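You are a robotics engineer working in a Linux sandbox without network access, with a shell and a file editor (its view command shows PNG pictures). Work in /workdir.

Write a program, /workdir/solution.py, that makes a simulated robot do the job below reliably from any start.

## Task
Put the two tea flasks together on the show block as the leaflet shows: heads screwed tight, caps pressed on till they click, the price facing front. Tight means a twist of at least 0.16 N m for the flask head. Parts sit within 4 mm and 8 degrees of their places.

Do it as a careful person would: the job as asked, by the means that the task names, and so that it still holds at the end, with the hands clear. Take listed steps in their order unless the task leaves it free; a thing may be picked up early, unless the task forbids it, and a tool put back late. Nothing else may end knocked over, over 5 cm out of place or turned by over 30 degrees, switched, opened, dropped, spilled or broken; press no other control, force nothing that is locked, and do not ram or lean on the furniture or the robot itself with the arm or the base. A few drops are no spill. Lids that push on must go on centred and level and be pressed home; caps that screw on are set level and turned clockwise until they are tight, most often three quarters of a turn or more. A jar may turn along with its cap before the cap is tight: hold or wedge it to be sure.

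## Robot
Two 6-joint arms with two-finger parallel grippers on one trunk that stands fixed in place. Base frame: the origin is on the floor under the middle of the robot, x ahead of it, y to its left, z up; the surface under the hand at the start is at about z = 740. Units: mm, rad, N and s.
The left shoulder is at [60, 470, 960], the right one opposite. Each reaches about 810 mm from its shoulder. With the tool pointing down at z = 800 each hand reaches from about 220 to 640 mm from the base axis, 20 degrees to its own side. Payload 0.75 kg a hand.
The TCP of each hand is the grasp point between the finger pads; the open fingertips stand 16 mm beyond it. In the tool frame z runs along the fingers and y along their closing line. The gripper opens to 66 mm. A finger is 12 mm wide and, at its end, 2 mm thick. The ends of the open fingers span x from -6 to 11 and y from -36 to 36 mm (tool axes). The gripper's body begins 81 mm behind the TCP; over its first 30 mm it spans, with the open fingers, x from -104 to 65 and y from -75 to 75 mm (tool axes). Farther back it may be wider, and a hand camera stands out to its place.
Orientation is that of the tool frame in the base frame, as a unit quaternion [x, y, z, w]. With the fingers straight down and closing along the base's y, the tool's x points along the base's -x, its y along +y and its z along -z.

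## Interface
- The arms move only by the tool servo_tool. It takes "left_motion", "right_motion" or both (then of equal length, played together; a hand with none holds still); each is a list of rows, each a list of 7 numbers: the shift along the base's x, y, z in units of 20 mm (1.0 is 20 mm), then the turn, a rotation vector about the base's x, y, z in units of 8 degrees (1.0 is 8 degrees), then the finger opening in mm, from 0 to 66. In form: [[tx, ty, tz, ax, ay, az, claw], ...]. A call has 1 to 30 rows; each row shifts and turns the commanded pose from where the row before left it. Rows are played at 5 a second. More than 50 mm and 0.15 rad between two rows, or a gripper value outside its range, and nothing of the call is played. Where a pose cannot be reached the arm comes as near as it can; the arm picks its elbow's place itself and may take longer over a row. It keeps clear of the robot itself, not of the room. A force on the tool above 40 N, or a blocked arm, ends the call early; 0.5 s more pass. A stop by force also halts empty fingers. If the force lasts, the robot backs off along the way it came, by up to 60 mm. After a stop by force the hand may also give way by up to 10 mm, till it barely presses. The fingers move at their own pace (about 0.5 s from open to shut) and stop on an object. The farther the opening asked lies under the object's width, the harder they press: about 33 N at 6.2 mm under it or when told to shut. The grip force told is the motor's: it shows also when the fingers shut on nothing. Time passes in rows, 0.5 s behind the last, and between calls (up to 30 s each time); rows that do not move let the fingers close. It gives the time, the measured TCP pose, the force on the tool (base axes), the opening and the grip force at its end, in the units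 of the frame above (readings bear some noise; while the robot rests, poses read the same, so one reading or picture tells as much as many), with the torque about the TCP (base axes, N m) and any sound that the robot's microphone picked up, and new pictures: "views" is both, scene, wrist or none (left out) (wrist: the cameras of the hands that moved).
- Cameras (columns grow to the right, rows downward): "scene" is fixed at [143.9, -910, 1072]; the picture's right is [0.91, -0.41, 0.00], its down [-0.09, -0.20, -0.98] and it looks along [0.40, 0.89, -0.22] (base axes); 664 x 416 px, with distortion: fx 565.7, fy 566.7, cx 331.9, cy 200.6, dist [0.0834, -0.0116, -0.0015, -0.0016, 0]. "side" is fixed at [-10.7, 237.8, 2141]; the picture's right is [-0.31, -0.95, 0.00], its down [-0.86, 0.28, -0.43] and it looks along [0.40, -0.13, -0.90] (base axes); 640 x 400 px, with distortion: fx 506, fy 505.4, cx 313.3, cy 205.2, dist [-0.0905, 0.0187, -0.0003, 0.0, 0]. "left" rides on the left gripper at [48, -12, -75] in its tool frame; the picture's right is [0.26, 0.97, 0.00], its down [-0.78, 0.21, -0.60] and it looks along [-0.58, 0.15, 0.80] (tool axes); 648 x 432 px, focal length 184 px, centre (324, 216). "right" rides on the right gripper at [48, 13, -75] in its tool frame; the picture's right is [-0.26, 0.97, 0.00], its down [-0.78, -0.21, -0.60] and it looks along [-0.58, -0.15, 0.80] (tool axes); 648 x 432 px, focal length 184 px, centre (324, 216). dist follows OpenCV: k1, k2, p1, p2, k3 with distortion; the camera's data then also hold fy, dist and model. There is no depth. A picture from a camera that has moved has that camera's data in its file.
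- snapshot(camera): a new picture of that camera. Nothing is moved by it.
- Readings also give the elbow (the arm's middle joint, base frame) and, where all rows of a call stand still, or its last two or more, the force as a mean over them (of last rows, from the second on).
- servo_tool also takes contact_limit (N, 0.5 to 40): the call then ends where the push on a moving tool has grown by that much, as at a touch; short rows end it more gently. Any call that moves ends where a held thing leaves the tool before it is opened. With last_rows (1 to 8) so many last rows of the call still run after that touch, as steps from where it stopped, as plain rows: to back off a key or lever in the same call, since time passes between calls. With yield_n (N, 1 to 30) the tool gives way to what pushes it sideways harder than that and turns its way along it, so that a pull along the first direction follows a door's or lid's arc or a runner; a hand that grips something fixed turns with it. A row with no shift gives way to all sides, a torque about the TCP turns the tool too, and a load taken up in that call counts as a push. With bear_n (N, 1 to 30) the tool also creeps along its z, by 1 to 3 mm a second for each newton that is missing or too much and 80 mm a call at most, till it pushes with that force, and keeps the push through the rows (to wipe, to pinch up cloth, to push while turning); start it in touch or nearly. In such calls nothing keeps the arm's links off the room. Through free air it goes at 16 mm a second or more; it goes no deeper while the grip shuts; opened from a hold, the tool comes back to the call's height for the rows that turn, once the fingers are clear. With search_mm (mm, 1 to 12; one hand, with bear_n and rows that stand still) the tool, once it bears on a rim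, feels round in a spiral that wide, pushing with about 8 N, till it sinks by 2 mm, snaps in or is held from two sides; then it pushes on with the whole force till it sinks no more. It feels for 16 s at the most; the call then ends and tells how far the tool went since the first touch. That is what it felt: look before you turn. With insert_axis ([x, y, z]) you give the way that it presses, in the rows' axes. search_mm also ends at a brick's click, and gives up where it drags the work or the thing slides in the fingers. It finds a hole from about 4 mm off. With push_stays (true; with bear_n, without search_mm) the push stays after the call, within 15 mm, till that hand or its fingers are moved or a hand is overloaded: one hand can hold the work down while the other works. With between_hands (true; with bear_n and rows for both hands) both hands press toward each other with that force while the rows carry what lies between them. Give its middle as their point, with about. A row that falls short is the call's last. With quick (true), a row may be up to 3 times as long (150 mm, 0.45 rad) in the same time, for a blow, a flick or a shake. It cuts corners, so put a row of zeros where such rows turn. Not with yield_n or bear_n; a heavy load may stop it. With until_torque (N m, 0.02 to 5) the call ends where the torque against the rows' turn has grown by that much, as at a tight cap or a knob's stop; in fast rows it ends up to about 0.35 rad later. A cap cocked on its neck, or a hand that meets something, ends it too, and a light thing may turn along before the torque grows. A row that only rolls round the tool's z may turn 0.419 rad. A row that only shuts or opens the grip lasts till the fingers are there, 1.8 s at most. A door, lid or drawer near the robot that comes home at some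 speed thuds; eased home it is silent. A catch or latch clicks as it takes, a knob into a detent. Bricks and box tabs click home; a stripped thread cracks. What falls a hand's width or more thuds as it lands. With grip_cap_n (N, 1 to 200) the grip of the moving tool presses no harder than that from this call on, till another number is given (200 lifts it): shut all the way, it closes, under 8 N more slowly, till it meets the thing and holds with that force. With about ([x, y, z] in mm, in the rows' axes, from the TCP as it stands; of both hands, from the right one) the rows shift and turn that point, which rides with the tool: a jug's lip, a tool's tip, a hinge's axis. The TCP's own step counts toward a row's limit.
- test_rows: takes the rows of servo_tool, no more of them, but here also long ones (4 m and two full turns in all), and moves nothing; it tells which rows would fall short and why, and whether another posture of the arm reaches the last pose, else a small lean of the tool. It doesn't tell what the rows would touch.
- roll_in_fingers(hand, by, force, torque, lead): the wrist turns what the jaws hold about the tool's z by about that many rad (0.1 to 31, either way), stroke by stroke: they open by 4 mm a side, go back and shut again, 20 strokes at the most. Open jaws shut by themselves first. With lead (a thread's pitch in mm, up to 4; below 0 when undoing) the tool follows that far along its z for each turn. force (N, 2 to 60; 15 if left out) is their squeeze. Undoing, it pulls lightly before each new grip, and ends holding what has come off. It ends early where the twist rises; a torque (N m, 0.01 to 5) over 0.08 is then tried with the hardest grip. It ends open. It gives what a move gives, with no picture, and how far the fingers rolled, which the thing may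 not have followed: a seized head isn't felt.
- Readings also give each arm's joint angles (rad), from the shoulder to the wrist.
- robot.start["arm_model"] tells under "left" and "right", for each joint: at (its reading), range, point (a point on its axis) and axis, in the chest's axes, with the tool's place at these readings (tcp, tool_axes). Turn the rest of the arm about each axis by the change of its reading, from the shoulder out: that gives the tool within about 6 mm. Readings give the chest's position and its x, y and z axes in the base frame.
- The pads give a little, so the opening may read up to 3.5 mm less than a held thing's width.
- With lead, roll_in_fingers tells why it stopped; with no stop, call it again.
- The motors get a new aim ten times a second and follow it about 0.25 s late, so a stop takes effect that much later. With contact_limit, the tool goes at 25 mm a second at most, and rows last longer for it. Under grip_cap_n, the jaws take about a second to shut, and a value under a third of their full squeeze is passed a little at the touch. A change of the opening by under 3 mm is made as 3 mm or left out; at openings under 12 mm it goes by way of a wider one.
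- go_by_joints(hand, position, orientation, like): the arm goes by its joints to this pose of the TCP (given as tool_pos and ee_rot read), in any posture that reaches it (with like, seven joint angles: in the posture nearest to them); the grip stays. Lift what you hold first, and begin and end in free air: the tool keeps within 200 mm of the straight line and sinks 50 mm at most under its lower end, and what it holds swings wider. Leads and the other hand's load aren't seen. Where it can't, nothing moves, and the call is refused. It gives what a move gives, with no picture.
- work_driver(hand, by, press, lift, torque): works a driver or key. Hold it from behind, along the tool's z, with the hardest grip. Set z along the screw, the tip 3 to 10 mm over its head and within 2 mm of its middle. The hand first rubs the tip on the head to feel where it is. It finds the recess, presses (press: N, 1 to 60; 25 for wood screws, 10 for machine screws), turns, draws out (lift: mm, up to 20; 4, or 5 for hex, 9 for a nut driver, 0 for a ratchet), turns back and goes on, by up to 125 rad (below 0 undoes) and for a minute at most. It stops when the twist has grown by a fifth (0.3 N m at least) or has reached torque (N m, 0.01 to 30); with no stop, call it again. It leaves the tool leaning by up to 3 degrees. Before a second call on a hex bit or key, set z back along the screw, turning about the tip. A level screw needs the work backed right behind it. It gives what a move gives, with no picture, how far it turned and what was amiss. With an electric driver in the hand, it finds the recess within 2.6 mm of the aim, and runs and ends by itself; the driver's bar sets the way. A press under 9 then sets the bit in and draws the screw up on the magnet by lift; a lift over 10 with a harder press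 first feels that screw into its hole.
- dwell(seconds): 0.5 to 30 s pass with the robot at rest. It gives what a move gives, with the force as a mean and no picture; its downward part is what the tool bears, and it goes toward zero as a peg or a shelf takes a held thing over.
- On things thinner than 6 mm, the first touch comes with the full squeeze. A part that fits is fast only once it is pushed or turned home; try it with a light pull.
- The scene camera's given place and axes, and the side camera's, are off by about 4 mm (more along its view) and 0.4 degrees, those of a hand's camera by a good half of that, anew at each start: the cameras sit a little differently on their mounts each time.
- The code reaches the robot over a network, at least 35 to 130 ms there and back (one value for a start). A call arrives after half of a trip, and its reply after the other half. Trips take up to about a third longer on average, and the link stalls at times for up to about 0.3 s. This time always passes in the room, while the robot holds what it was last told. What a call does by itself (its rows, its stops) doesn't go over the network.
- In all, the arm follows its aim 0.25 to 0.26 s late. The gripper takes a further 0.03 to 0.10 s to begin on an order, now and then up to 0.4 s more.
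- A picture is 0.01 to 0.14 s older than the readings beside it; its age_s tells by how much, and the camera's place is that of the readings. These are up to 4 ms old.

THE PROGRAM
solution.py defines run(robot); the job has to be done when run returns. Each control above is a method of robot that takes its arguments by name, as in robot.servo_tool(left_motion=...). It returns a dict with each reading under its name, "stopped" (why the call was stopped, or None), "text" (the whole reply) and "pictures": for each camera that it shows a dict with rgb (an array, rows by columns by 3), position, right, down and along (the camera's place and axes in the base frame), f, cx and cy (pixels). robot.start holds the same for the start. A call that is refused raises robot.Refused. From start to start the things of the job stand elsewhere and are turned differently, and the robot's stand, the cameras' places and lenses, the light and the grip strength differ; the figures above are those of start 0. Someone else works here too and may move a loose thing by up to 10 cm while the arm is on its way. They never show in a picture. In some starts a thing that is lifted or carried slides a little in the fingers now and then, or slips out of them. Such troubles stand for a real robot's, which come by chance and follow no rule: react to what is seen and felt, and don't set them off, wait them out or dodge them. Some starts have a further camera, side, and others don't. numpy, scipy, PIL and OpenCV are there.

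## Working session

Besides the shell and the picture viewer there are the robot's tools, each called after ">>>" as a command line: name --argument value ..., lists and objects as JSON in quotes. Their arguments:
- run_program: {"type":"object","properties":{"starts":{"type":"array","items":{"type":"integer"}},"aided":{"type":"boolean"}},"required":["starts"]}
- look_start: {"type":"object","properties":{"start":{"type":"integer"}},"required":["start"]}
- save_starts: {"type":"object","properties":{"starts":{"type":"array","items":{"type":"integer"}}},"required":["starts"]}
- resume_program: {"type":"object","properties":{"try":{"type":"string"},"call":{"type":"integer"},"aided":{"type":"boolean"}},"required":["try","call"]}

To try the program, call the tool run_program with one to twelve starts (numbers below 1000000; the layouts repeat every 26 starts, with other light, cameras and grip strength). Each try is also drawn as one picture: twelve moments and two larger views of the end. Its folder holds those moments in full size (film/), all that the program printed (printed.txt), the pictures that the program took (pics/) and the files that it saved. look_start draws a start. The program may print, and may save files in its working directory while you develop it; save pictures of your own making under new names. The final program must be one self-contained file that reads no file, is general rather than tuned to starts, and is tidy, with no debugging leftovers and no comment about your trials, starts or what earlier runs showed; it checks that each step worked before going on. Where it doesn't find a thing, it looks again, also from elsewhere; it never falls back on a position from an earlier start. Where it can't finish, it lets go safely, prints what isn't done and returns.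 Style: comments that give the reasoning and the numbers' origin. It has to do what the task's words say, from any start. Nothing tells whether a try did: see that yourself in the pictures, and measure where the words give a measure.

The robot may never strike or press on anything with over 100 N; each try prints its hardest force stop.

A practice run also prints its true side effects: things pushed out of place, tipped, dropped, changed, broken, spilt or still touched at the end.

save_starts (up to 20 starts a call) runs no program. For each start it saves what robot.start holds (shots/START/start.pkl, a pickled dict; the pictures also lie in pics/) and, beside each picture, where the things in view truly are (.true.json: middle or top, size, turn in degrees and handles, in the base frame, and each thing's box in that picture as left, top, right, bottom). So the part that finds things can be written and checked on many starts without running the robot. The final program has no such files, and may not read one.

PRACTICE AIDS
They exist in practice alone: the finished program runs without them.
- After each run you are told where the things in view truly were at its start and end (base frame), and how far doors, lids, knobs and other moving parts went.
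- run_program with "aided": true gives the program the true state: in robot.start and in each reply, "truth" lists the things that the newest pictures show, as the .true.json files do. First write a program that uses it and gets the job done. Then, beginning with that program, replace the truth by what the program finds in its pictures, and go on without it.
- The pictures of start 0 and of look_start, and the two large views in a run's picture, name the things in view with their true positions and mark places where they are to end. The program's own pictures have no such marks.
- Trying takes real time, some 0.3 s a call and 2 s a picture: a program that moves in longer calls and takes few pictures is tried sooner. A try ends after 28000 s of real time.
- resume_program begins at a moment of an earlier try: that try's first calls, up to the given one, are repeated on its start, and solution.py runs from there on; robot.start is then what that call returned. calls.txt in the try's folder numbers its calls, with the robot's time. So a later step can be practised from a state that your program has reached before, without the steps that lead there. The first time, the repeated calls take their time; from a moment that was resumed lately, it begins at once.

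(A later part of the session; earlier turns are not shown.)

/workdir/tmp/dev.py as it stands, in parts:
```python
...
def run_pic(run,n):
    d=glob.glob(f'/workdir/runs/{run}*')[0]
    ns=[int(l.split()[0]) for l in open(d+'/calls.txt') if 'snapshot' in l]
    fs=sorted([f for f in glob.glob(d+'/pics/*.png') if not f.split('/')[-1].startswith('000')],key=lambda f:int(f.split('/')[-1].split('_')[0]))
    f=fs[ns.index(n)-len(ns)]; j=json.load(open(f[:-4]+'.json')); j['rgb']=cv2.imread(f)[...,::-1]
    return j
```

View /workdir/tmp/m.png

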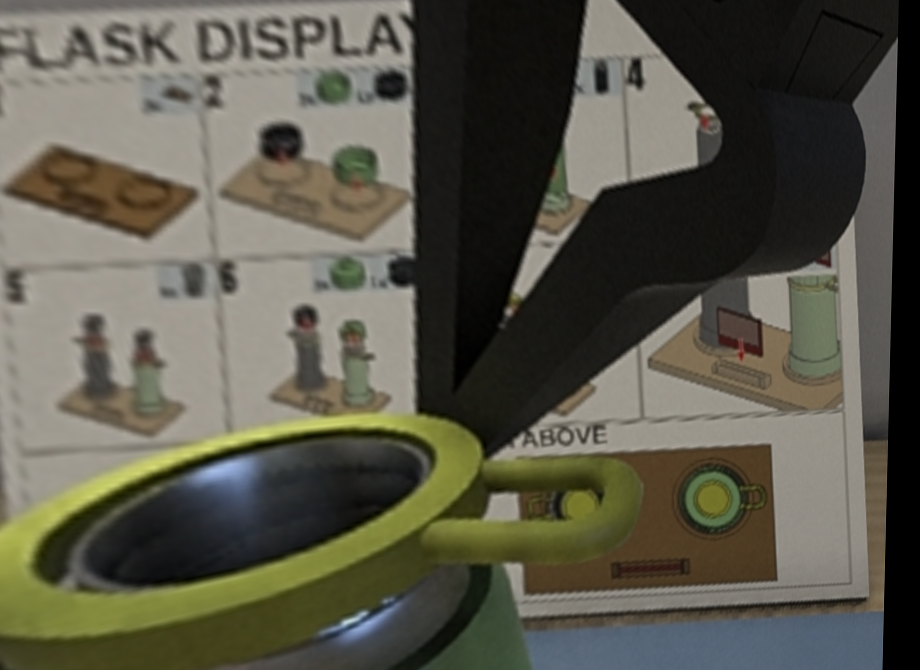

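>>> run_program --starts '[212,213,214,215,216,217,218,219,220,221,222,223]' --aided false

```text
start 212: the program ran to its end; ended at 1233 s after 718 calls; force stops 0; side effects: none; picture: runs/040_start212/film.png
truly, at the start (base frame, mm): flask boot middle [379.0, 77.0, 760.0], turned 5.0 degrees; tea flask middle [624.0, 158.0, 813.0], turned -81.0 degrees; tea strainer middle [528.0, 321.0, 773.0], turned 61.0 degrees; carry ring middle [484.0, 125.0, 759.0], turned 0.0 degrees; flask boot middle [310.0, -205.0, 753.0], turned 177.0 degrees; tea flask middle [643.0, -250.0, 813.0], turned -90.0 degrees; tea strainer middle [678.0, -367.0, 773.0], turned -13.0 degrees; carry ring middle [484.0, -225.0, 759.0], turned 0.0 degrees; price sign middle [428.0, -50.0, 772.0], turned -90.0 degrees; flask head middle [643.0, 330.0, 766.0], turned -90.0 degrees; spout cap middle [463.0, 302.0, 757.0], turned -80.0 degrees; flask head middle [643.0, -430.0, 766.0], turned -90.0 degrees; spout cap middle [473.0, -420.0, 757.0], turned -90.0 degrees; blue kit board middle [553.0, -50.0, 750.0], turned -90.0 degrees; show block middle [576.0, -50.0, 760.0], turned -90.0 degrees
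truly, at the end (base frame, mm): flask boot middle [594.0, 8.0, 773.0], turned 83.0 degrees; tea flask middle [594.0, 9.0, 829.0], turned -103.0 degrees; tea strainer middle [593.0, 8.0, 877.0], turned 49.0 degrees; carry ring middle [594.0, 19.0, 879.0], turned 89.0 degrees; flask boot middle [592.0, -112.0, 773.0], turned 56.0 degrees; tea flask middle [592.0, -112.0, 829.0], turned -64.0 degrees; tea strainer middle [593.0, -112.0, 877.0], turned 25.0 degrees; carry ring middle [592.0, -123.0, 879.0], turned -91.0 degrees; price sign middle [532.0, -52.0, 784.0], turned -90.0 degrees; flask head middle [594.0, 9.0, 902.0], turned 141.0 degrees; spout cap middle [594.0, 9.0, 918.0], turned -101.0 degrees; flask head middle [592.0, -112.0, 902.0], turned 133.0 degrees; spout cap middle [592.0, -112.0, 918.0], turned -61.0 degrees; grey tub middle [418.0, -725.0, 760.0], turned -90.0 degrees; security tag middle [248.0, -740.0, 750.0], turned -110.0 degrees; blue kit board middle [553.0, -50.0, 750.0], turned -90.0 degrees
Done: both flasks and the price sign stand on the show block.

start 213: the program ran to its end; ended at 1256 s after 718 calls; force stops 0; side effects: none; picture: runs/040_start213/film.png
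truly, at the start (base frame, mm): flask boot middle [375.0, 119.0, 759.0], turned -120.0 degrees; tea flask middle [643.0, 150.0, 813.0], turned -90.0 degrees; tea strainer middle [539.0, 290.0, 773.0], turned -4.0 degrees; carry ring middle [484.0, 125.0, 759.0], turned 0.0 degrees; flask boot middle [391.0, -246.0, 761.0], turned 51.0 degrees; tea flask middle [643.0, -250.0, 813.0], turned -90.0 degrees; tea strainer middle [565.0, -472.0, 773.0], turned 119.0 degrees; carry ring middle [484.0, -225.0, 759.0], turned 0.0 degrees; price sign middle [428.0, -50.0, 772.0], turned -90.0 degrees; flask head middle [643.0, 330.0, 766.0], turned -90.0 degrees; spout cap middle [473.0, 320.0, 757.0], turned -90.0 degrees; flask head middle [662.0, -438.0, 766.0], turned -177.0 degrees; spout cap middle [478.0, -431.0, 757.0], turned -146.0 degrees; blue kit board middle [553.0, -50.0, 750.0], turned -90.0 degrees; show block middle [575.0, -50.0, 760.0], turned -90.0 degrees
truly, at the end (base frame, mm): flask boot middle [592.0, 10.0, 773.0], turned -78.0 degrees; tea flask middle [593.0, 10.0, 829.0], turned -103.0 degrees; tea strainer middle [593.0, 11.0, 877.0], turned -27.0 degrees; carry ring middle [593.0, 22.0, 879.0], turned 88.0 degrees; flask boot middle [590.0, -111.0, 773.0], turned -83.0 degrees; tea flask middle [589.0, -111.0, 829.0], turned -81.0 degrees; tea strainer middle [589.0, -111.0, 877.0], turned 171.0 degrees; carry ring middle [590.0, -122.0, 879.0], turned -90.0 degrees; price sign middle [531.0, -51.0, 784.0], turned -90.0 degrees; flask head middle [593.0, 10.0, 902.0], turned 139.0 degrees; spout cap middle [593.0, 10.0, 918.0], turned -114.0 degrees; flask head middle [589.0, -111.0, 902.0], turned 56.0 degrees; spout cap middle [589.0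, -111.0, 918.0], turned -127.0 degrees; grey tub middle [418.0, -725.0, 760.0], turned -90.0 degrees; security tag middle [248.0, -740.0, 750.0], turned -110.0 degrees; blue kit board middle [553.0, -50.0, 750.0], turned -90.0 degrees
Done: both flasks and the price sign stand on the show block.

start 214: the program ran to its end; ended at 1158 s after 688 calls; force stops 0; side effects: none; picture: runs/040_start214/film.png
truly, at the start (base frame, mm): flask boot middle [388.0, 407.0, 761.0], turned 137.0 degrees; tea flask middle [643.0, 250.0, 813.0], turned -90.0 degrees; tea strainer middle [570.0, 424.0, 773.0], turned -156.0 degrees; carry ring middle [484.0, 225.0, 759.0], turned 0.0 degrees; flask boot middle [384.0, -97.0, 761.0], turned -61.0 degrees; tea flask middle [663.0, -135.0, 813.0], turned -120.0 degrees; tea strainer middle [605.0, -232.0, 773.0], turned -29.0 degrees; carry ring middle [484.0, -125.0, 759.0], turned 0.0 degrees; price sign middle [428.0, 50.0, 772.0], turned -90.0 degrees; flask head middle [643.0, 430.0, 766.0], turned -90.0 degrees; spout cap middle [473.0, 420.0, 757.0], turned -90.0 degrees; flask head middle [643.0, -330.0, 766.0], turned -90.0 degrees; spout cap middle [473.0, -320.0, 757.0], turned -90.0 degrees; blue kit board middle [553.0, 50.0, 750.0], turned -90.0 degrees; show block middle [576.0, 50.0, 760.0], turned -90.0 degrees
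truly, at the end (base frame, mm): flask boot middle [592.0, 111.0, 773.0], turned -24.0 degrees; tea flask middle [592.0, 111.0, 829.0], turned -99.0 degrees; tea strainer middle [592.0, 112.0, 877.0], turned 164.0 degrees; carry ring middle [591.0, 122.0, 879.0], turned 94.0 degrees; flask boot middle [592.0, -8.0, 773.0], turned 180.0 degrees; tea flask middle [593.0, -8.0, 829.0], turned -111.0 degrees; tea strainer middle [593.0, -8.0, 877.0], turned 14.0 degrees; carry ring middle [593.0, -18.0, 879.0], turned -88.0 degrees; price sign middle [531.0, 50.0, 784.0], turned -90.0 degrees; flask head middle [592.0, 111.0, 902.0], turned 71.0 degrees; spout cap middle [592.0, 111.0, 918.0], turned -109.0 degrees; flask head middle [593.0, -8.0, 902.0], turned 62.0 degrees; spout cap middle [593.0, -8.0, 918.0], turned -70.0 degrees; grey tub middle [418.0, -625.0, 760.0], turned -90.0 degrees; security tag middle [248.0, -640.0, 750.0], turned -110.0 degrees; blue kit board middle [553.0, 50.0, 750.0], turned -90.0 degrees
Done: both flasks and the price sign stand on the show block.

start 215: the program ran to its end; ended at 1263 s after 734 calls; force stops 0; side effects: none; picture: runs/040_start215/film.png
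truly, at the start (base frame, mm): flask boot middle [389.0, 284.0, 761.0], turned -166.0 degrees; tea flask middle [646.0, 134.0, 813.0], turned -78.0 degrees; tea strainer middle [575.0, 295.0, 773.0], turned -61.0 degrees; carry ring middle [484.0, 125.0, 759.0], turned 0.0 degrees; flask boot middle [385.0, -270.0, 761.0], turned -169.0 degrees; tea flask middle [643.0, -250.0, 813.0], turned -90.0 degrees; tea strainer middle [558.0, -338.0, 773.0], turned -148.0 degrees; carry ring middle [484.0, -225.0, 759.0], turned 0.0 degrees; price sign middle [428.0, -50.0, 772.0], turned -90.0 degrees; flask head middle [659.0, 322.0, 766.0], turned 46.0 degrees; spout cap middle [473.0, 320.0, 757.0], turned -90.0 degrees; flask head middle [663.0, -400.0, 766.0], turned 92.0 degrees; spout cap middle [473.0, -420.0, 757.0], turned -90.0 degrees; blue kit board middle [553.0, -50.0, 750.0], turned -90.0 degrees; show block middle [576.0, -50.0, 760.0], turned -90.0 degrees
truly, at the end (base frame, mm): flask boot middle [592.0, 10.0, 773.0], turned 55.0 degrees; tea flask middle [591.0, 10.0, 829.0], turned -22.0 degrees; tea strainer middle [591.0, 11.0, 877.0], turned -168.0 degrees; carry ring middle [591.0, 21.0, 879.0], turned 87.0 degrees; flask boot middle [590.0, -111.0, 773.0], turned 67.0 degrees; tea flask middle [590.0, -112.0, 829.0], turned -67.0 degrees; tea strainer middle [590.0, -112.0, 877.0], turned -124.0 degrees; carry ring middle [590.0, -123.0, 879.0], turned -92.0 degrees; price sign middle [531.0, -50.0, 784.0], turned -90.0 degrees; flask head middle [591.0, 10.0, 902.0], turned 163.0 degrees; spout cap middle [591.0, 10.0, 918.0], turned -110.0 degrees; flask head middle [590.0, -112.0, 902.0], turned -49.0 degrees; spout cap middle [590.0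, -112.0, 918.0], turned -61.0 degrees; grey tub middle [418.0, -725.0, 760.0], turned -90.0 degrees; security tag middle [248.0, -740.0, 750.0], turned -110.0 degrees; blue kit board middle [553.0, -50.0, 750.0], turned -90.0 degrees
Done: both flasks and the price sign stand on the show block.

start 216: the program ran to its end; ended at 1498 s after 784 calls; force stops 0; side effects: none; picture: runs/040_start216/film.png
truly, at the start (base frame, mm): flask boot middle [379.0, 222.0, 760.0], turned -158.0 degrees; tea flask middle [644.0, 169.0, 813.0], turned -76.0 degrees; tea strainer middle [770.0, 292.0, 758.0], turned 99.0 degrees; carry ring middle [484.0, 125.0, 759.0], turned 0.0 degrees; flask boot middle [337.0, -137.0, 753.0], turned -124.0 degrees; tea flask middle [627.0, -263.0, 813.0], turned 175.0 degrees; tea strainer middle [699.0, -363.0, 773.0], turned 115.0 degrees; carry ring middle [484.0, -225.0, 759.0], turned 0.0 degrees; price sign middle [428.0, -50.0, 772.0], turned -90.0 degrees; flask head middle [635.0, 346.0, 766.0], turned 92.0 degrees; spout cap middle [492.0, 324.0, 757.0], turned 38.0 degrees; flask head middle [643.0, -430.0, 766.0], turned -90.0 degrees; spout cap middle [466.0, -411.0, 757.0], turned -18.0 degrees; blue kit board middle [553.0, -50.0, 750.0], turned -90.0 degrees; show block middle [576.0, -50.0, 760.0], turned -90.0 degrees
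truly, at the end (base frame, mm): flask boot middle [593.0, 10.0, 773.0], turned -164.0 degrees; tea flask middle [593.0, 10.0, 829.0], turned -36.0 degrees; tea strainer middle [592.0, 10.0, 877.0], turned 128.0 degrees; carry ring middle [593.0, 22.0, 879.0], turned 93.0 degrees; flask boot middle [591.0, -111.0, 773.0], turned 178.0 degrees; tea flask middle [592.0, -112.0, 829.0], turned -176.0 degrees; tea strainer middle [592.0, -111.0, 877.0], turned 143.0 degrees; carry ring middle [593.0, -123.0, 879.0], turned -89.0 degrees; price sign middle [533.0, -51.0, 784.0], turned -90.0 degrees; flask head middle [593.0, 10.0, 902.0], turned -176.0 degrees; spout cap middle [593.0, 10.0, 918.0], turned 18.0 degrees; flask head middle [592.0, -112.0, 902.0], turned 130.0 degrees; spout cap middle [592.0, -112.0, 918.0], turned 3.0 degrees; grey tub middle [418.0, -725.0, 760.0], turned -90.0 degrees; security tag middle [248.0, -740.0, 750.0], turned -110.0 degrees; blue kit board middle [553.0, -50.0, 750.0], turned -90.0 degrees
Trying again: the left arm cannot go that way.
Done: both flasks and the price sign stand on the show block.

start 217: the program ran to its end; ended at 1236 s after 696 calls; force stops 0; side effects: none; picture: runs/040_start217/film.png
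truly, at the start (base frame, mm): flask boot middle [430.0, 35.0, 761.0], turned 122.0 degrees; tea flask middle [643.0, 150.0, 813.0], turned -90.0 degrees; tea strainer middle [720.0, 272.0, 773.0], turned -32.0 degrees; carry ring middle [484.0, 125.0, 759.0], turned 0.0 degrees; flask boot middle [373.0, -147.0, 759.0], turned 93.0 degrees; tea flask middle [631.0, -243.0, 813.0], turned 101.0 degrees; tea strainer middle [702.0, -328.0, 773.0], turned 65.0 degrees; carry ring middle [484.0, -225.0, 759.0], turned 0.0 degrees; price sign middle [428.0, -50.0, 772.0], turned -90.0 degrees; flask head middle [625.0, 349.0, 766.0], turned -56.0 degrees; spout cap middle [476.0, 336.0, 757.0], turned 106.0 degrees; flask head middle [655.0, -404.0, 766.0], turned 93.0 degrees; spout cap middle [473.0, -420.0, 757.0], turned -90.0 degrees; blue kit board middle [553.0, -50.0, 750.0], turned -90.0 degrees; show block middle [576.0, -50.0, 760.0], turned -90.0 degrees
truly, at the end (base frame, mm): flask boot middle [593.0, 9.0, 773.0], turned 85.0 degrees; tea flask middle [593.0, 9.0, 829.0], turned -83.0 degrees; tea strainer middle [592.0, 10.0, 877.0], turned -20.0 degrees; carry ring middle [593.0, 20.0, 879.0], turned 90.0 degrees; flask boot middle [591.0, -111.0, 773.0], turned -118.0 degrees; tea flask middle [591.0, -111.0, 829.0], turned 117.0 degrees; tea strainer middle [591.0, -111.0, 877.0], turned 82.0 degrees; carry ring middle [591.0, -122.0, 879.0], turned -89.0 degrees; price sign middle [531.0, -51.0, 784.0], turned -90.0 degrees; flask head middle [593.0, 9.0, 902.0], turned -158.0 degrees; spout cap middle [593.0, 9.0, 918.0], turned 87.0 degrees; flask head middle [591.0, -111.0, 902.0], turned -52.0 degrees; spout cap middle [591.0, -111.0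, 918.0], turned -62.0 degrees; grey tub middle [418.0, -725.0, 760.0], turned -90.0 degrees; security tag middle [248.0, -740.0, 750.0], turned -110.0 degrees; blue kit board middle [553.0, -50.0, 750.0], turned -90.0 degrees
Done: both flasks and the price sign stand on the show block.

start 218: the program ran to its end; ended at 1395 s after 807 calls; force stops 0; side effects: none; picture: runs/040_start218/film.png
truly, at the start (base frame, mm): flask boot middle [376.0, 113.0, 760.0], turned 159.0 degrees; tea flask middle [643.0, 150.0, 813.0], turned -90.0 degrees; tea strainer middle [583.0, 234.0, 773.0], turned 24.0 degrees; carry ring middle [484.0, 125.0, 759.0], turned 0.0 degrees; flask boot middle [501.0, -338.0, 761.0], turned -52.0 degrees; tea flask middle [631.0, -255.0, 813.0], turned -145.0 degrees; tea strainer middle [775.0, -310.0, 758.0], turned -90.0 degrees; carry ring middle [484.0, -225.0, 759.0], turned 0.0 degrees; price sign middle [428.0, -50.0, 772.0], turned -90.0 degrees; flask head middle [643.0, 330.0, 766.0], turned -90.0 degrees; spout cap middle [476.0, 337.0, 757.0], turned 71.0 degrees; flask head middle [643.0, -430.0, 766.0], turned -90.0 degrees; spout cap middle [473.0, -420.0, 757.0], turned -90.0 degrees; blue kit board middle [553.0, -50.0, 750.0], turned -90.0 degrees; show block middle [576.0, -50.0, 760.0], turned -90.0 degrees
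truly, at the end (base frame, mm): flask boot middle [592.0, 9.0, 773.0], turned 142.0 degrees; tea flask middle [592.0, 8.0, 829.0], turned -22.0 degrees; tea strainer middle [592.0, 8.0, 877.0], turned 89.0 degrees; carry ring middle [592.0, 19.0, 879.0], turned 88.0 degrees; flask boot middle [592.0, -111.0, 773.0], turned -127.0 degrees; tea flask middle [592.0, -111.0, 829.0], turned -134.0 degrees; tea strainer middle [592.0, -112.0, 877.0], turned -2.0 degrees; carry ring middle [593.0, -122.0, 879.0], turned -90.0 degrees; price sign middle [532.0, -50.0, 784.0], turned -90.0 degrees; flask head middle [592.0, 8.0, 902.0], turned 144.0 degrees; spout cap middle [592.0, 8.0, 918.0], turned 52.0 degrees; flask head middle [592.0, -111.0, 902.0], turned 130.0 degrees; spout cap middle [592.0, -111.0, 918.0], turned -60.0 degrees; grey tub middle [418.0, -725.0, 760.0], turned -90.0 degrees; security tag middle [248.0, -740.0, 750.0], turned -110.0 degrees; blue kit board middle [553.0, -50.0, 750.0], turned -90.0 degrees
Done: both flasks and the price sign stand on the show block.

start 219: the program ran to its end; ended at 1211 s after 724 calls; force stops 0; side effects: none; picture: runs/040_start219/film.png
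truly, at the start (base frame, mm): flask boot middle [386.0, 377.0, 761.0], turned 77.0 degrees; tea flask middle [643.0, 250.0, 813.0], turned -90.0 degrees; tea strainer middle [541.0, 443.0, 773.0], turned -17.0 degrees; carry ring middle [484.0, 225.0, 759.0], turned 0.0 degrees; flask boot middle [473.0, -225.0, 761.0], turned -90.0 degrees; tea flask middle [643.0, -150.0, 813.0], turned -90.0 degrees; tea strainer middle [543.0, -226.0, 773.0], turned -146.0 degrees; carry ring middle [484.0, -125.0, 759.0], turned 0.0 degrees; price sign middle [428.0, 50.0, 772.0], turned -90.0 degrees; flask head middle [643.0, 430.0, 766.0], turned -90.0 degrees; spout cap middle [473.0, 420.0, 757.0], turned -90.0 degrees; flask head middle [643.0, -330.0, 766.0], turned -90.0 degrees; spout cap middle [473.0, -320.0, 757.0], turned -90.0 degrees; blue kit board middle [553.0, 50.0, 750.0], turned -90.0 degrees; show block middle [575.0, 50.0, 760.0], turned -90.0 degrees
truly, at the end (base frame, mm): flask boot middle [591.0, 110.0, 773.0], turned -84.0 degrees; tea flask middle [591.0, 109.0, 829.0], turned -98.0 degrees; tea strainer middle [590.0, 109.0, 877.0], turned -43.0 degrees; carry ring middle [590.0, 120.0, 879.0], turned 91.0 degrees; flask boot middle [591.0, -11.0, 773.0], turned 161.0 degrees; tea flask middle [591.0, -11.0, 829.0], turned -134.0 degrees; tea strainer middle [591.0, -12.0, 877.0], turned -147.0 degrees; carry ring middle [591.0, -22.0, 879.0], turned -89.0 degrees; price sign middle [533.0, 51.0, 784.0], turned -90.0 degrees; flask head middle [591.0, 109.0, 902.0], turned 68.0 degrees; spout cap middle [591.0, 109.0, 918.0], turned -109.0 degrees; flask head middle [591.0, -11.0, 902.0], turned -162.0 degrees; spout cap middle [591.0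, -11.0, 918.0], turned -67.0 degrees; grey tub middle [418.0, -625.0, 760.0], turned -90.0 degrees; security tag middle [248.0, -640.0, 750.0], turned -110.0 degrees; blue kit board middle [553.0, 50.0, 750.0], turned -90.0 degrees
Done: both flasks and the price sign stand on the show block.

start 220: the program ran to its end; ended at 1215 s after 697 calls; force stops 0; side effects: none; picture: runs/040_start220/film.png
truly, at the start (base frame, mm): flask boot middle [407.0, 43.0, 761.0], turned 134.0 degrees; tea flask middle [643.0, 150.0, 813.0], turned -90.0 degrees; tea strainer middle [535.0, 336.0, 773.0], turned -173.0 degrees; carry ring middle [484.0, 125.0, 759.0], turned 0.0 degrees; flask boot middle [441.0, -142.0, 761.0], turned 18.0 degrees; tea flask middle [643.0, -250.0, 813.0], turned -90.0 degrees; tea strainer middle [714.0, -376.0, 773.0], turned 149.0 degrees; carry ring middle [484.0, -225.0, 759.0], turned 0.0 degrees; price sign middle [428.0, -50.0, 772.0], turned -90.0 degrees; flask head middle [643.0, 330.0, 766.0], turned -90.0 degrees; spout cap middle [473.0, 320.0, 757.0], turned -90.0 degrees; flask head middle [625.0, -396.0, 766.0], turned -44.0 degrees; spout cap middle [473.0, -420.0, 757.0], turned -90.0 degrees; blue kit board middle [553.0, -50.0, 750.0], turned -90.0 degrees; show block middle [576.0, -50.0, 760.0], turned -90.0 degrees
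truly, at the end (base frame, mm): flask boot middle [597.0, 9.0, 773.0], turned 89.0 degrees; tea flask middle [596.0, 9.0, 829.0], turned -92.0 degrees; tea strainer middle [596.0, 8.0, 877.0], turned 155.0 degrees; carry ring middle [596.0, 19.0, 879.0], turned 90.0 degrees; flask boot middle [594.0, -111.0, 773.0], turned -104.0 degrees; tea flask middle [594.0, -111.0, 829.0], turned -85.0 degrees; tea strainer middle [594.0, -111.0, 877.0], turned 174.0 degrees; carry ring middle [594.0, -122.0, 879.0], turned -91.0 degrees; price sign middle [537.0, -49.0, 784.0], turned -91.0 degrees; flask head middle [596.0, 9.0, 902.0], turned 146.0 degrees; spout cap middle [596.0, 9.0, 918.0], turned -113.0 degrees; flask head middle [594.0, -111.0, 902.0], turned 171.0 degrees; spout cap middle [594.0, -111.0, 918.0], turned -71.0 degrees; grey tub middle [418.0, -725.0, 760.0], turned -90.0 degrees; security tag middle [248.0, -740.0, 750.0], turned -110.0 degrees; blue kit board middle [553.0, -50.0, 750.0], turned -90.0 degrees
Done: both flasks and the price sign stand on the show block.

start 221: the program ran to its end; ended at 2100 s after 630 calls; force stops 0; side effects: none; picture: runs/040_start221/film.png
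truly, at the start (base frame, mm): flask boot middle [384.0, 105.0, 761.0], turned -1.0 degrees; tea flask middle [643.0, 150.0, 813.0], turned -90.0 degrees; tea strainer middle [669.0, 242.0, 773.0], turned 73.0 degrees; carry ring middle [484.0, 125.0, 759.0], turned 0.0 degrees; flask boot middle [499.0, -322.0, 761.0], turned -176.0 degrees; tea flask middle [661.0, -247.0, 813.0], turned -113.0 degrees; tea strainer middle [719.0, -471.0, 773.0], turned -121.0 degrees; carry ring middle [484.0, -225.0, 759.0], turned 0.0 degrees; price sign middle [428.0, -50.0, 772.0], turned -90.0 degrees; flask head middle [636.0, 315.0, 766.0], turned -173.0 degrees; spout cap middle [473.0, 320.0, 757.0], turned -90.0 degrees; flask head middle [643.0, -430.0, 766.0], turned -90.0 degrees; spout cap middle [486.0, -414.0, 757.0], turned -118.0 degrees; blue kit board middle [553.0, -50.0, 750.0], turned -90.0 degrees; show block middle [576.0, -50.0, 760.0], turned -90.0 degrees
truly, at the end (base frame, mm): flask boot middle [593.0, 11.0, 773.0], turned 0.0 degrees; tea flask middle [593.0, 11.0, 829.0], turned -29.0 degrees; tea strainer middle [593.0, 11.0, 877.0], turned 72.0 degrees; carry ring middle [593.0, 22.0, 879.0], turned 88.0 degrees; flask boot middle [592.0, -110.0, 773.0], turned -166.0 degrees; tea flask middle [591.0, -110.0, 829.0], turned -103.0 degrees; tea strainer middle [921.0, -631.0, 758.0], turned 10.0 degrees; carry ring middle [591.0, -121.0, 879.0], turned -91.0 degrees; price sign middle [428.0, -50.0, 772.0], turned -90.0 degrees; flask head middle [636.0, 315.0, 766.0], turned -173.0 degrees; spout cap middle [473.0, 320.0, 757.0], turned -90.0 degrees; flask head middle [643.0, -430.0, 766.0], turned -90.0 degrees; spout cap middle [486.0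, -414.0, 757.0], turned -118.0 degrees; grey tub middle [418.0, -725.0, 760.0], turned -90.0 degrees; security tag middle [248.0, -740.0, 750.0], turned -110.0 degrees; blue kit board middle [553.0, -50.0, 750.0], turned -90.0 degrees
Trying again: the right arm stopped: stopped in row 3 (right hand): the held thing left the tool; the commanded pose is now the measured one.
Trying again: the right arm stopped: stopped in row 1 (right hand): the held thing left the tool; the commanded pose is now the measured one.
Trying again: the right strainer cannot be taken where it lies.
Trying again: the right strainer is nowhere to be seen.
Trying again: the right strainer cannot be taken where it lies.
Trying again: the right strainer cannot be taken where it lies.
Trying again: the right strainer is nowhere to be seen.
Trying again: the right strainer cannot be taken where it lies.
Trying again: the right strainer cannot be taken where it lies.
Trying again: the right strainer is nowhere to be seen.
Trying again: the right strainer cannot be taken where it lies.
Trying again: the right strainer cannot be taken where it lies.
Given up: the right strainer failed again and again. Not done: right strainer, left head, right head, left cap, right cap, price sign.

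start 222: the program ran to its end; ended at 1534 s after 864 calls; force stops 0; side effects: none; picture: runs/040_start222/film.png
truly, at the start (base frame, mm): flask boot middle [385.0, 361.0, 761.0], turned 179.0 degrees; tea flask middle [654.0, 269.0, 813.0], turned 8.0 degrees; tea strainer middle [523.0, 475.0, 773.0], turned 0.0 degrees; carry ring middle [484.0, 225.0, 759.0], turned 0.0 degrees; flask boot middle [389.0, -112.0, 761.0], turned -44.0 degrees; tea flask middle [643.0, -150.0, 813.0], turned -90.0 degrees; tea strainer middle [612.0, -220.0, 773.0], turned -125.0 degrees; carry ring middle [484.0, -125.0, 759.0], turned 0.0 degrees; price sign middle [428.0, 50.0, 772.0], turned -90.0 degrees; flask head middle [658.0, 408.0, 766.0], turned -46.0 degrees; spout cap middle [473.0, 420.0, 757.0], turned -90.0 degrees; flask head middle [643.0, -330.0, 766.0], turned -90.0 degrees; spout cap middle [473.0, -320.0, 757.0], turned -90.0 degrees; blue kit board middle [553.0, 50.0, 750.0], turned -90.0 degrees; show block middle [576.0, 50.0, 760.0], turned -90.0 degrees
truly, at the end (base frame, mm): flask boot middle [593.0, 113.0, 773.0], turned 58.0 degrees; tea flask middle [592.0, 113.0, 829.0], turned 2.0 degrees; tea strainer middle [593.0, 113.0, 877.0], turned -46.0 degrees; carry ring middle [591.0, 123.0, 879.0], turned 91.0 degrees; flask boot middle [594.0, -8.0, 773.0], turned -134.0 degrees; tea flask middle [594.0, -8.0, 829.0], turned -7.0 degrees; tea strainer middle [594.0, -9.0, 877.0], turned -79.0 degrees; carry ring middle [594.0, -20.0, 879.0], turned -89.0 degrees; price sign middle [533.0, 53.0, 784.0], turned -89.0 degrees; flask head middle [592.0, 113.0, 902.0], turned 114.0 degrees; spout cap middle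 [592.0, 113.0, 918.0], turned -108.0 degrees; flask head middle [594.0, -8.0, 902.0], turned 172.0 degrees; spout cap middle [594.0, -8.0, 918.0], turned -113.0 degrees; grey tub middle [418.0, -625.0, 760.0], turned -90.0 degrees; security tag middle [248.0, -640.0, 750.0], turned -110.0 degrees; blue kit board middle [553.0, 50.0, 750.0], turned -90.0 degrees
Done: both flasks and the price sign stand on the show block.

start 223: the program ran to its end; ended at 1773 s after 940 calls; force stops 0; side effects: none; picture: runs/040_start223/film.png
truly, at the start (base frame, mm): flask boot middle [444.0, 360.0, 761.0], turned 4.0 degrees; tea flask middle [693.0, 150.0, 813.0], turned -90.0 degrees; tea strainer middle [626.0, 322.0, 773.0], turned 117.0 degrees; carry ring middle [534.0, 125.0, 759.0], turned 0.0 degrees; flask boot middle [412.0, -293.0, 758.0], turned 178.0 degrees; tea flask middle [693.0, -250.0, 813.0], turned -90.0 degrees; tea strainer middle [599.0, -307.0, 773.0], turned 94.0 degrees; carry ring middle [534.0, -225.0, 759.0], turned 0.0 degrees; price sign middle [478.0, -50.0, 772.0], turned -90.0 degrees; flask head middle [693.0, 330.0, 766.0], turned -90.0 degrees; spout cap middle [523.0, 320.0, 757.0], turned -90.0 degrees; flask head middle [693.0, -430.0, 766.0], turned -90.0 degrees; spout cap middle [529.0, -438.0, 757.0], turned 54.0 degrees
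truly, at the end (base frame, mm): flask boot middle [642.0, 8.0, 773.0], turned -160.0 degrees; tea flask middle [642.0, 8.0, 829.0], turned 25.0 degrees; tea strainer middle [642.0, 8.0, 877.0], turned 53.0 degrees; carry ring middle [642.0, 18.0, 879.0], turned 89.0 degrees; flask boot middle [640.0, -110.0, 773.0], turned 64.0 degrees; tea flask middle [640.0, -110.0, 829.0], turned -136.0 degrees; tea strainer middle [641.0, -109.0, 877.0], turned -169.0 degrees; carry ring middle [640.0, -120.0, 879.0], turned -91.0 degrees; price sign middle [582.0, -50.0, 784.0], turned -91.0 degrees; flask head middle [642.0, 8.0, 902.0], turned -148.0 degrees; spout cap middle [642.0, 8.0, 918.0], turned -40.0 degrees; flask head middle [640.0, -110.0, 902.0], turned 113.0 degrees; spout cap middle [640.0, -110.0, 918.0], turned 93.0 degrees; grey tub middle [468.0, -725.0, 760.0], turned -90.0 degrees; security tag middle [298.0, -740.0, 750.0], turned -110.0 degrees; blue kit board middle [603.0, -50.0, 750.0], turned -90.0 degrees
Done: both flasks and the price sign stand on the show block.
```

```bash
cd /workdir; grep -n "stopped\|left the tool" runs/040_start221/calls.txt | cut -c1-200 | head; head -c 600 runs/040_start221/calls.txt; echo; sed -n 240,300p runs/040_start221/calls.txt | cut -c1-130; cat tmp/fm.py | head -20
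```

```text
1 2.7 s go_by_joints
2 4.0 s go_by_joints
3 5.8 s servo_tool
4 5.9 s snapshot
5 8.8 s servo_tool
6 8.9 s snapshot
7 13.4 s servo_tool
8 13.5 s snapshot
9 18.0 s servo_tool
10 18.1 s snapshot
11 21.4 s servo_tool
12 22.2 s go_by_joints
13 23.8 s servo_tool
14 23.9 s snapshot
15 26.8 s servo_tool
16 26.9 s snapshot
17 31.4 s servo_tool
18 31.5 s snapshot
19 36.0 s servo_tool
20 36.0 s snapshot
21 39.4 s servo_tool
22 40.2 s go_by_joints
23 64.6 s servo_tool
24 64.6 s snapshot
25 66.9 s servo_tool
26 67.0 s snapshot
27 68.8 s servo_tool
28 68.9 s snapshot
29 70.4 s servo_tool
30 71.5 s servo_tool
240 429.9 s servo_tool
241 431.1 s servo_tool
242 433.7 s servo_tool
243 439.1 s servo_tool
244 440.0 s go_by_joints
245 445.6 s servo_tool
246 445.7 s snapshot
247 447.7 s servo_tool
248 447.8 s snapshot
249 451.2 s servo_tool
250 455.0 s servo_tool
251 457.0 s servo_tool
252 457.1 s snapshot
253 459.6 s servo_tool
254 463.8 s servo_tool
255 466.9 s servo_tool
256 468.1 s servo_tool
257 470.7 s servo_tool
258 475.9 s servo_tool
259 476.8 s go_by_joints
260 482.6 s servo_tool
261 482.7 s snapshot
262 485.2 s servo_tool
263 490.5 s servo_tool
264 490.6 s snapshot
265 494.4 s servo_tool
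266 494.5 s snapshot
267 500.5 s servo_tool
268 500.6 s snapshot
269 507.8 s servo_tool
270 507.9 s snapshot
271 517.7 s servo_tool
272 517.7 s snapshot
273 528.2 s servo_tool
274 528.2 s snapshot
275 539.1 s servo_tool
276 539.2 s snapshot
277 549.8 s servo_tool
278 550.5 s go_by_joints
279 551.5 s servo_tool
280 551.6 s snapshot
281 561.1 s servo_tool
282 561.2 s snapshot
283 567.2 s servo_tool
284 567.2 s snapshot
285 574.0 s servo_tool
286 574.1 s snapshot
287 584.4 s servo_tool
288 584.5 s snapshot
289 594.4 s servo_tool
290 594.4 s snapshot
291 606.4 s servo_tool
292 606.4 s snapshot
293 635.4 s servo_tool
294 636.1 s go_by_joints
295 643.0 s servo_tool
296 643.1 s snapshot
297 644.2 s servo_tool
298 646.8 s servo_tool
299 650.7 s servo_tool
300 651.4 s go_by_joints
import sys,glob,cv2,numpy as np
# fm.py run first last [cols]: montage of logged fits
a=sys.argv;fs=[f for f in sorted(glob.glob(glob.glob(f'/workdir/runs/{a[1]}*')[0]+'/fits/*.jpg')) if int(a[2])<=int(f.split('/')[-1][:4])<=int(a[3])]
cols=int(a[4]) if len(a)>4 else 4;W=330
m=np.zeros((W*((len(fs)+cols-1)//cols),W*cols,3),np.uint8)
for k,f in enumerate(fs):
    i=cv2.imread(f);s=W/max(i.shape);i=cv2.resize(i,None,fx=s,fy=s,interpolation=cv2.INTER_AREA)[:W,:W];m[k//cols*W:k//cols*W+i.shape[0],k%cols*W:k%cols*W+i.shape[1]]=i
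cv2.imwrite('/workdir/tmp/m.png',m)
```

View /workdir/runs/040_start221/film.png

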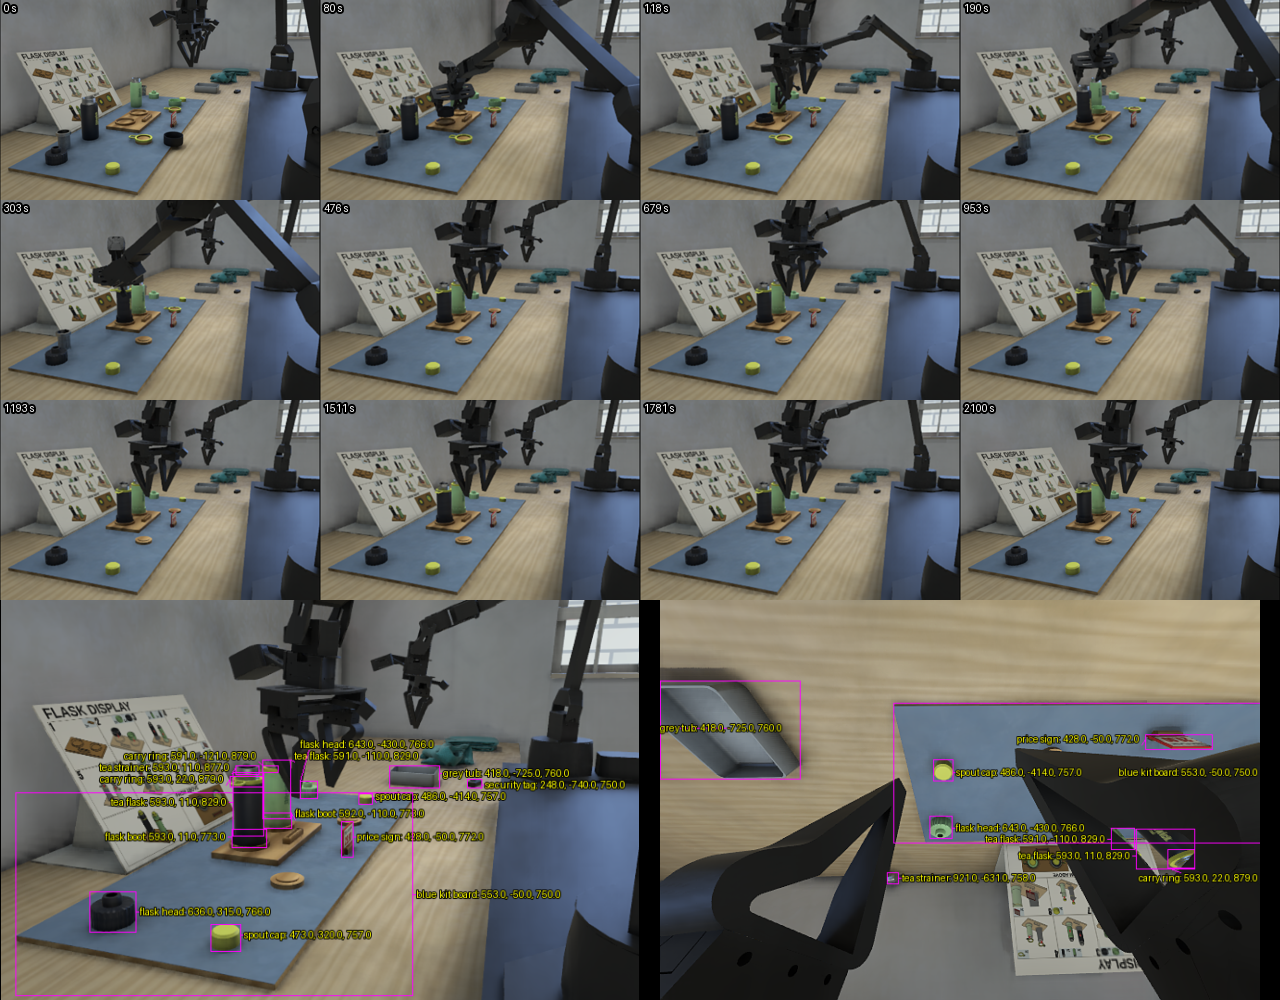

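```bash
cd /workdir; sed -n 222,240p runs/040_start221/calls.txt | tr '\n' ';'; cat > tmp/pm.py <<'E'
import sys,glob,cv2,numpy as np
# pm.py run first last [cols]: montage of a try's own pictures (upright)
a=sys.argv;fs=[f for f in sorted(glob.glob(glob.glob(f'/workdir/runs/{a[1]}*')[0]+'/pics/*.png')) if int(a[2])<=int(f.split('/')[-1].split('_')[0])<=int(a[3])]
cols=int(a[4]) if len(a)>4 else 3;W,Hh=432,288
m=np.zeros((Hh*((len(fs)+cols-1)//cols),W*cols,3),np.uint8)
for k,f in enumerate(fs):
    i=cv2.resize(cv2.imread(f)[::-1,::-1],(W,Hh),interpolation=cv2.INTER_AREA).copy();cv2.putText(i,f.split('/')[-1],(3,14),0,.5,(0,255,255));m[k//cols*Hh:k//cols*Hh+Hh,k%cols*W:k%cols*W+W]=i
cv2.imwrite('/workdir/tmp/m.png',m)
E
python3 tmp/pm.py 040_start221 228 264
```

```text
222 395.6 s snapshot;223 398.1 s servo_tool;224 398.2 s snapshot;225 402.1 s servo_tool;226 402.1 s snapshot;227 403.2 s servo_tool;228 405.4 s servo_tool;229 405.5 s snapshot;230 410.0 s servo_tool;231 410.8 s go_by_joints;232 416.4 s servo_tool;233 416.5 s snapshot;234 419.0 s servo_tool;235 419.1 s snapshot;236 422.1 s servo_tool;237 424.1 s servo_tool;238 424.2 s snapshot;239 426.6 s servo_tool;240 429.9 s servo_tool;
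```

View /workdir/tmp/m.png

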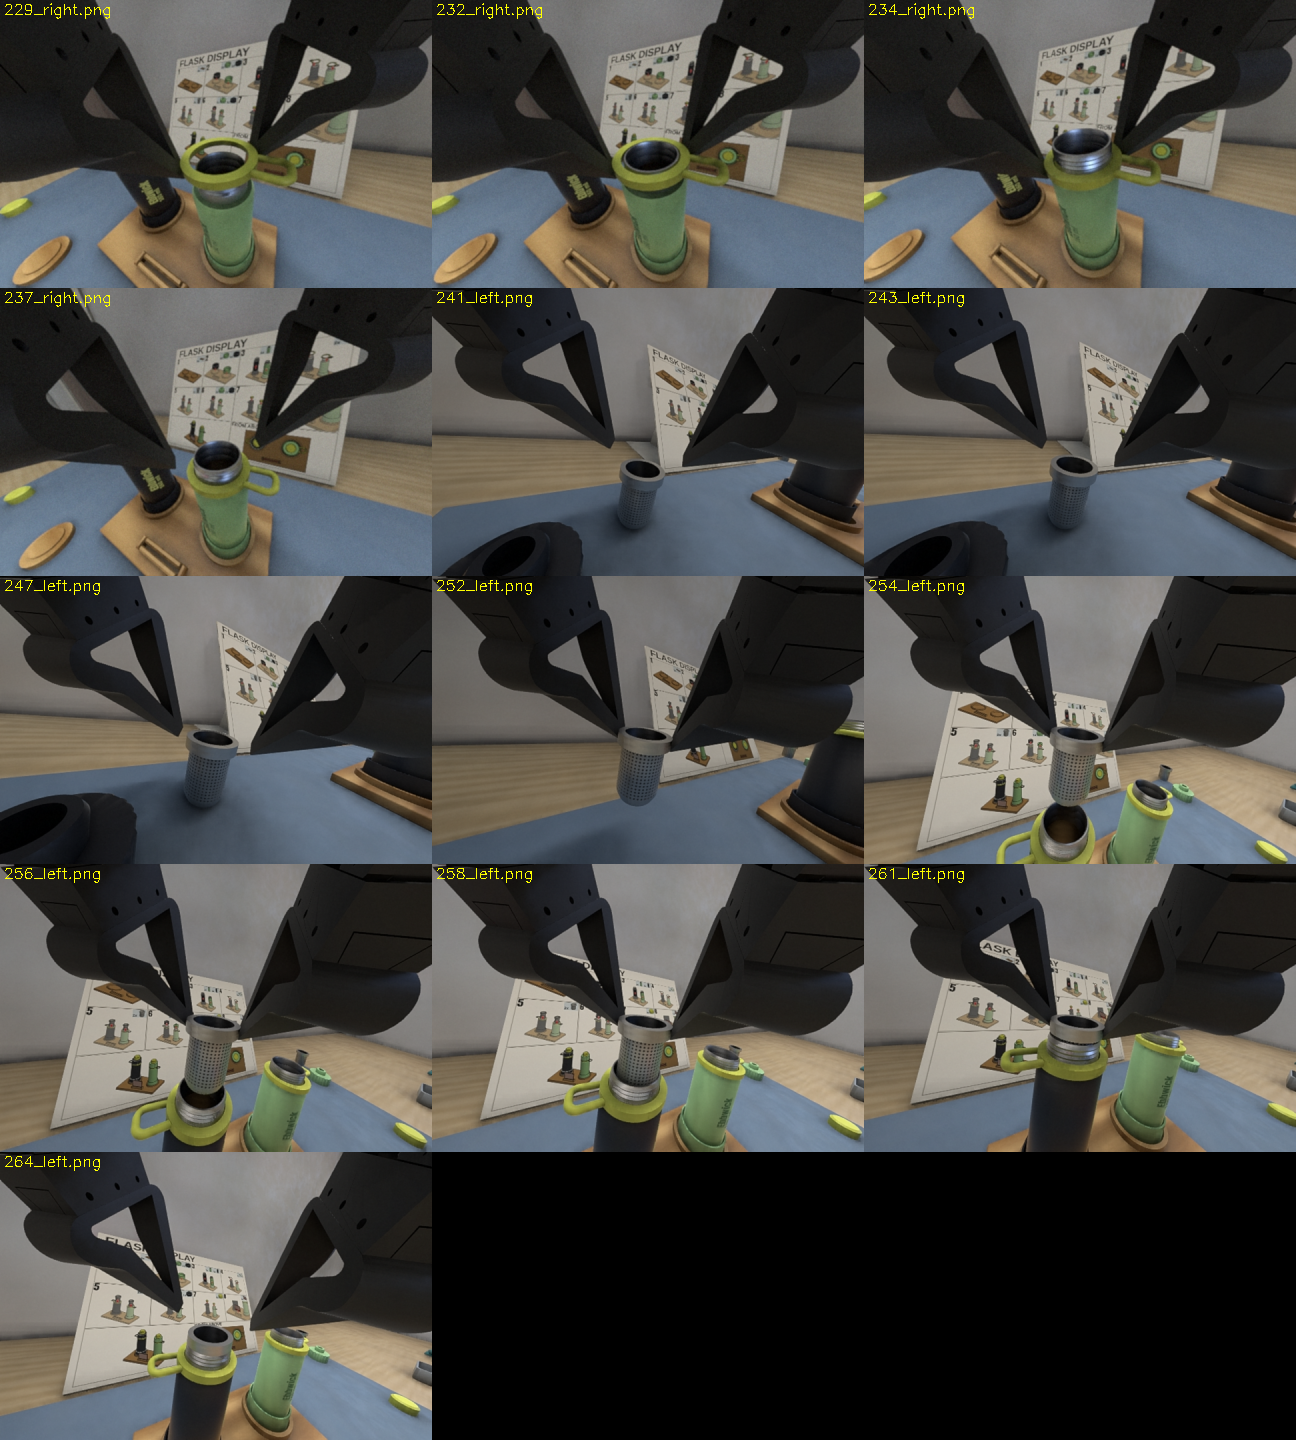

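```bash
cd /workdir; ls runs/040_start221/pics/*.png | sed 's/.*\///' | awk -F_ '$1>264 && $1<310' | tr '\n' ' '; python3 tmp/pm.py 040_start221 266 299 3
```

```text
268_right.png 270_right.png 274_right.png 282_right.png 285_right.png 289_right.png 299_right.png 302_right.png 304_right.png 306_right.png 309_right.png 
```

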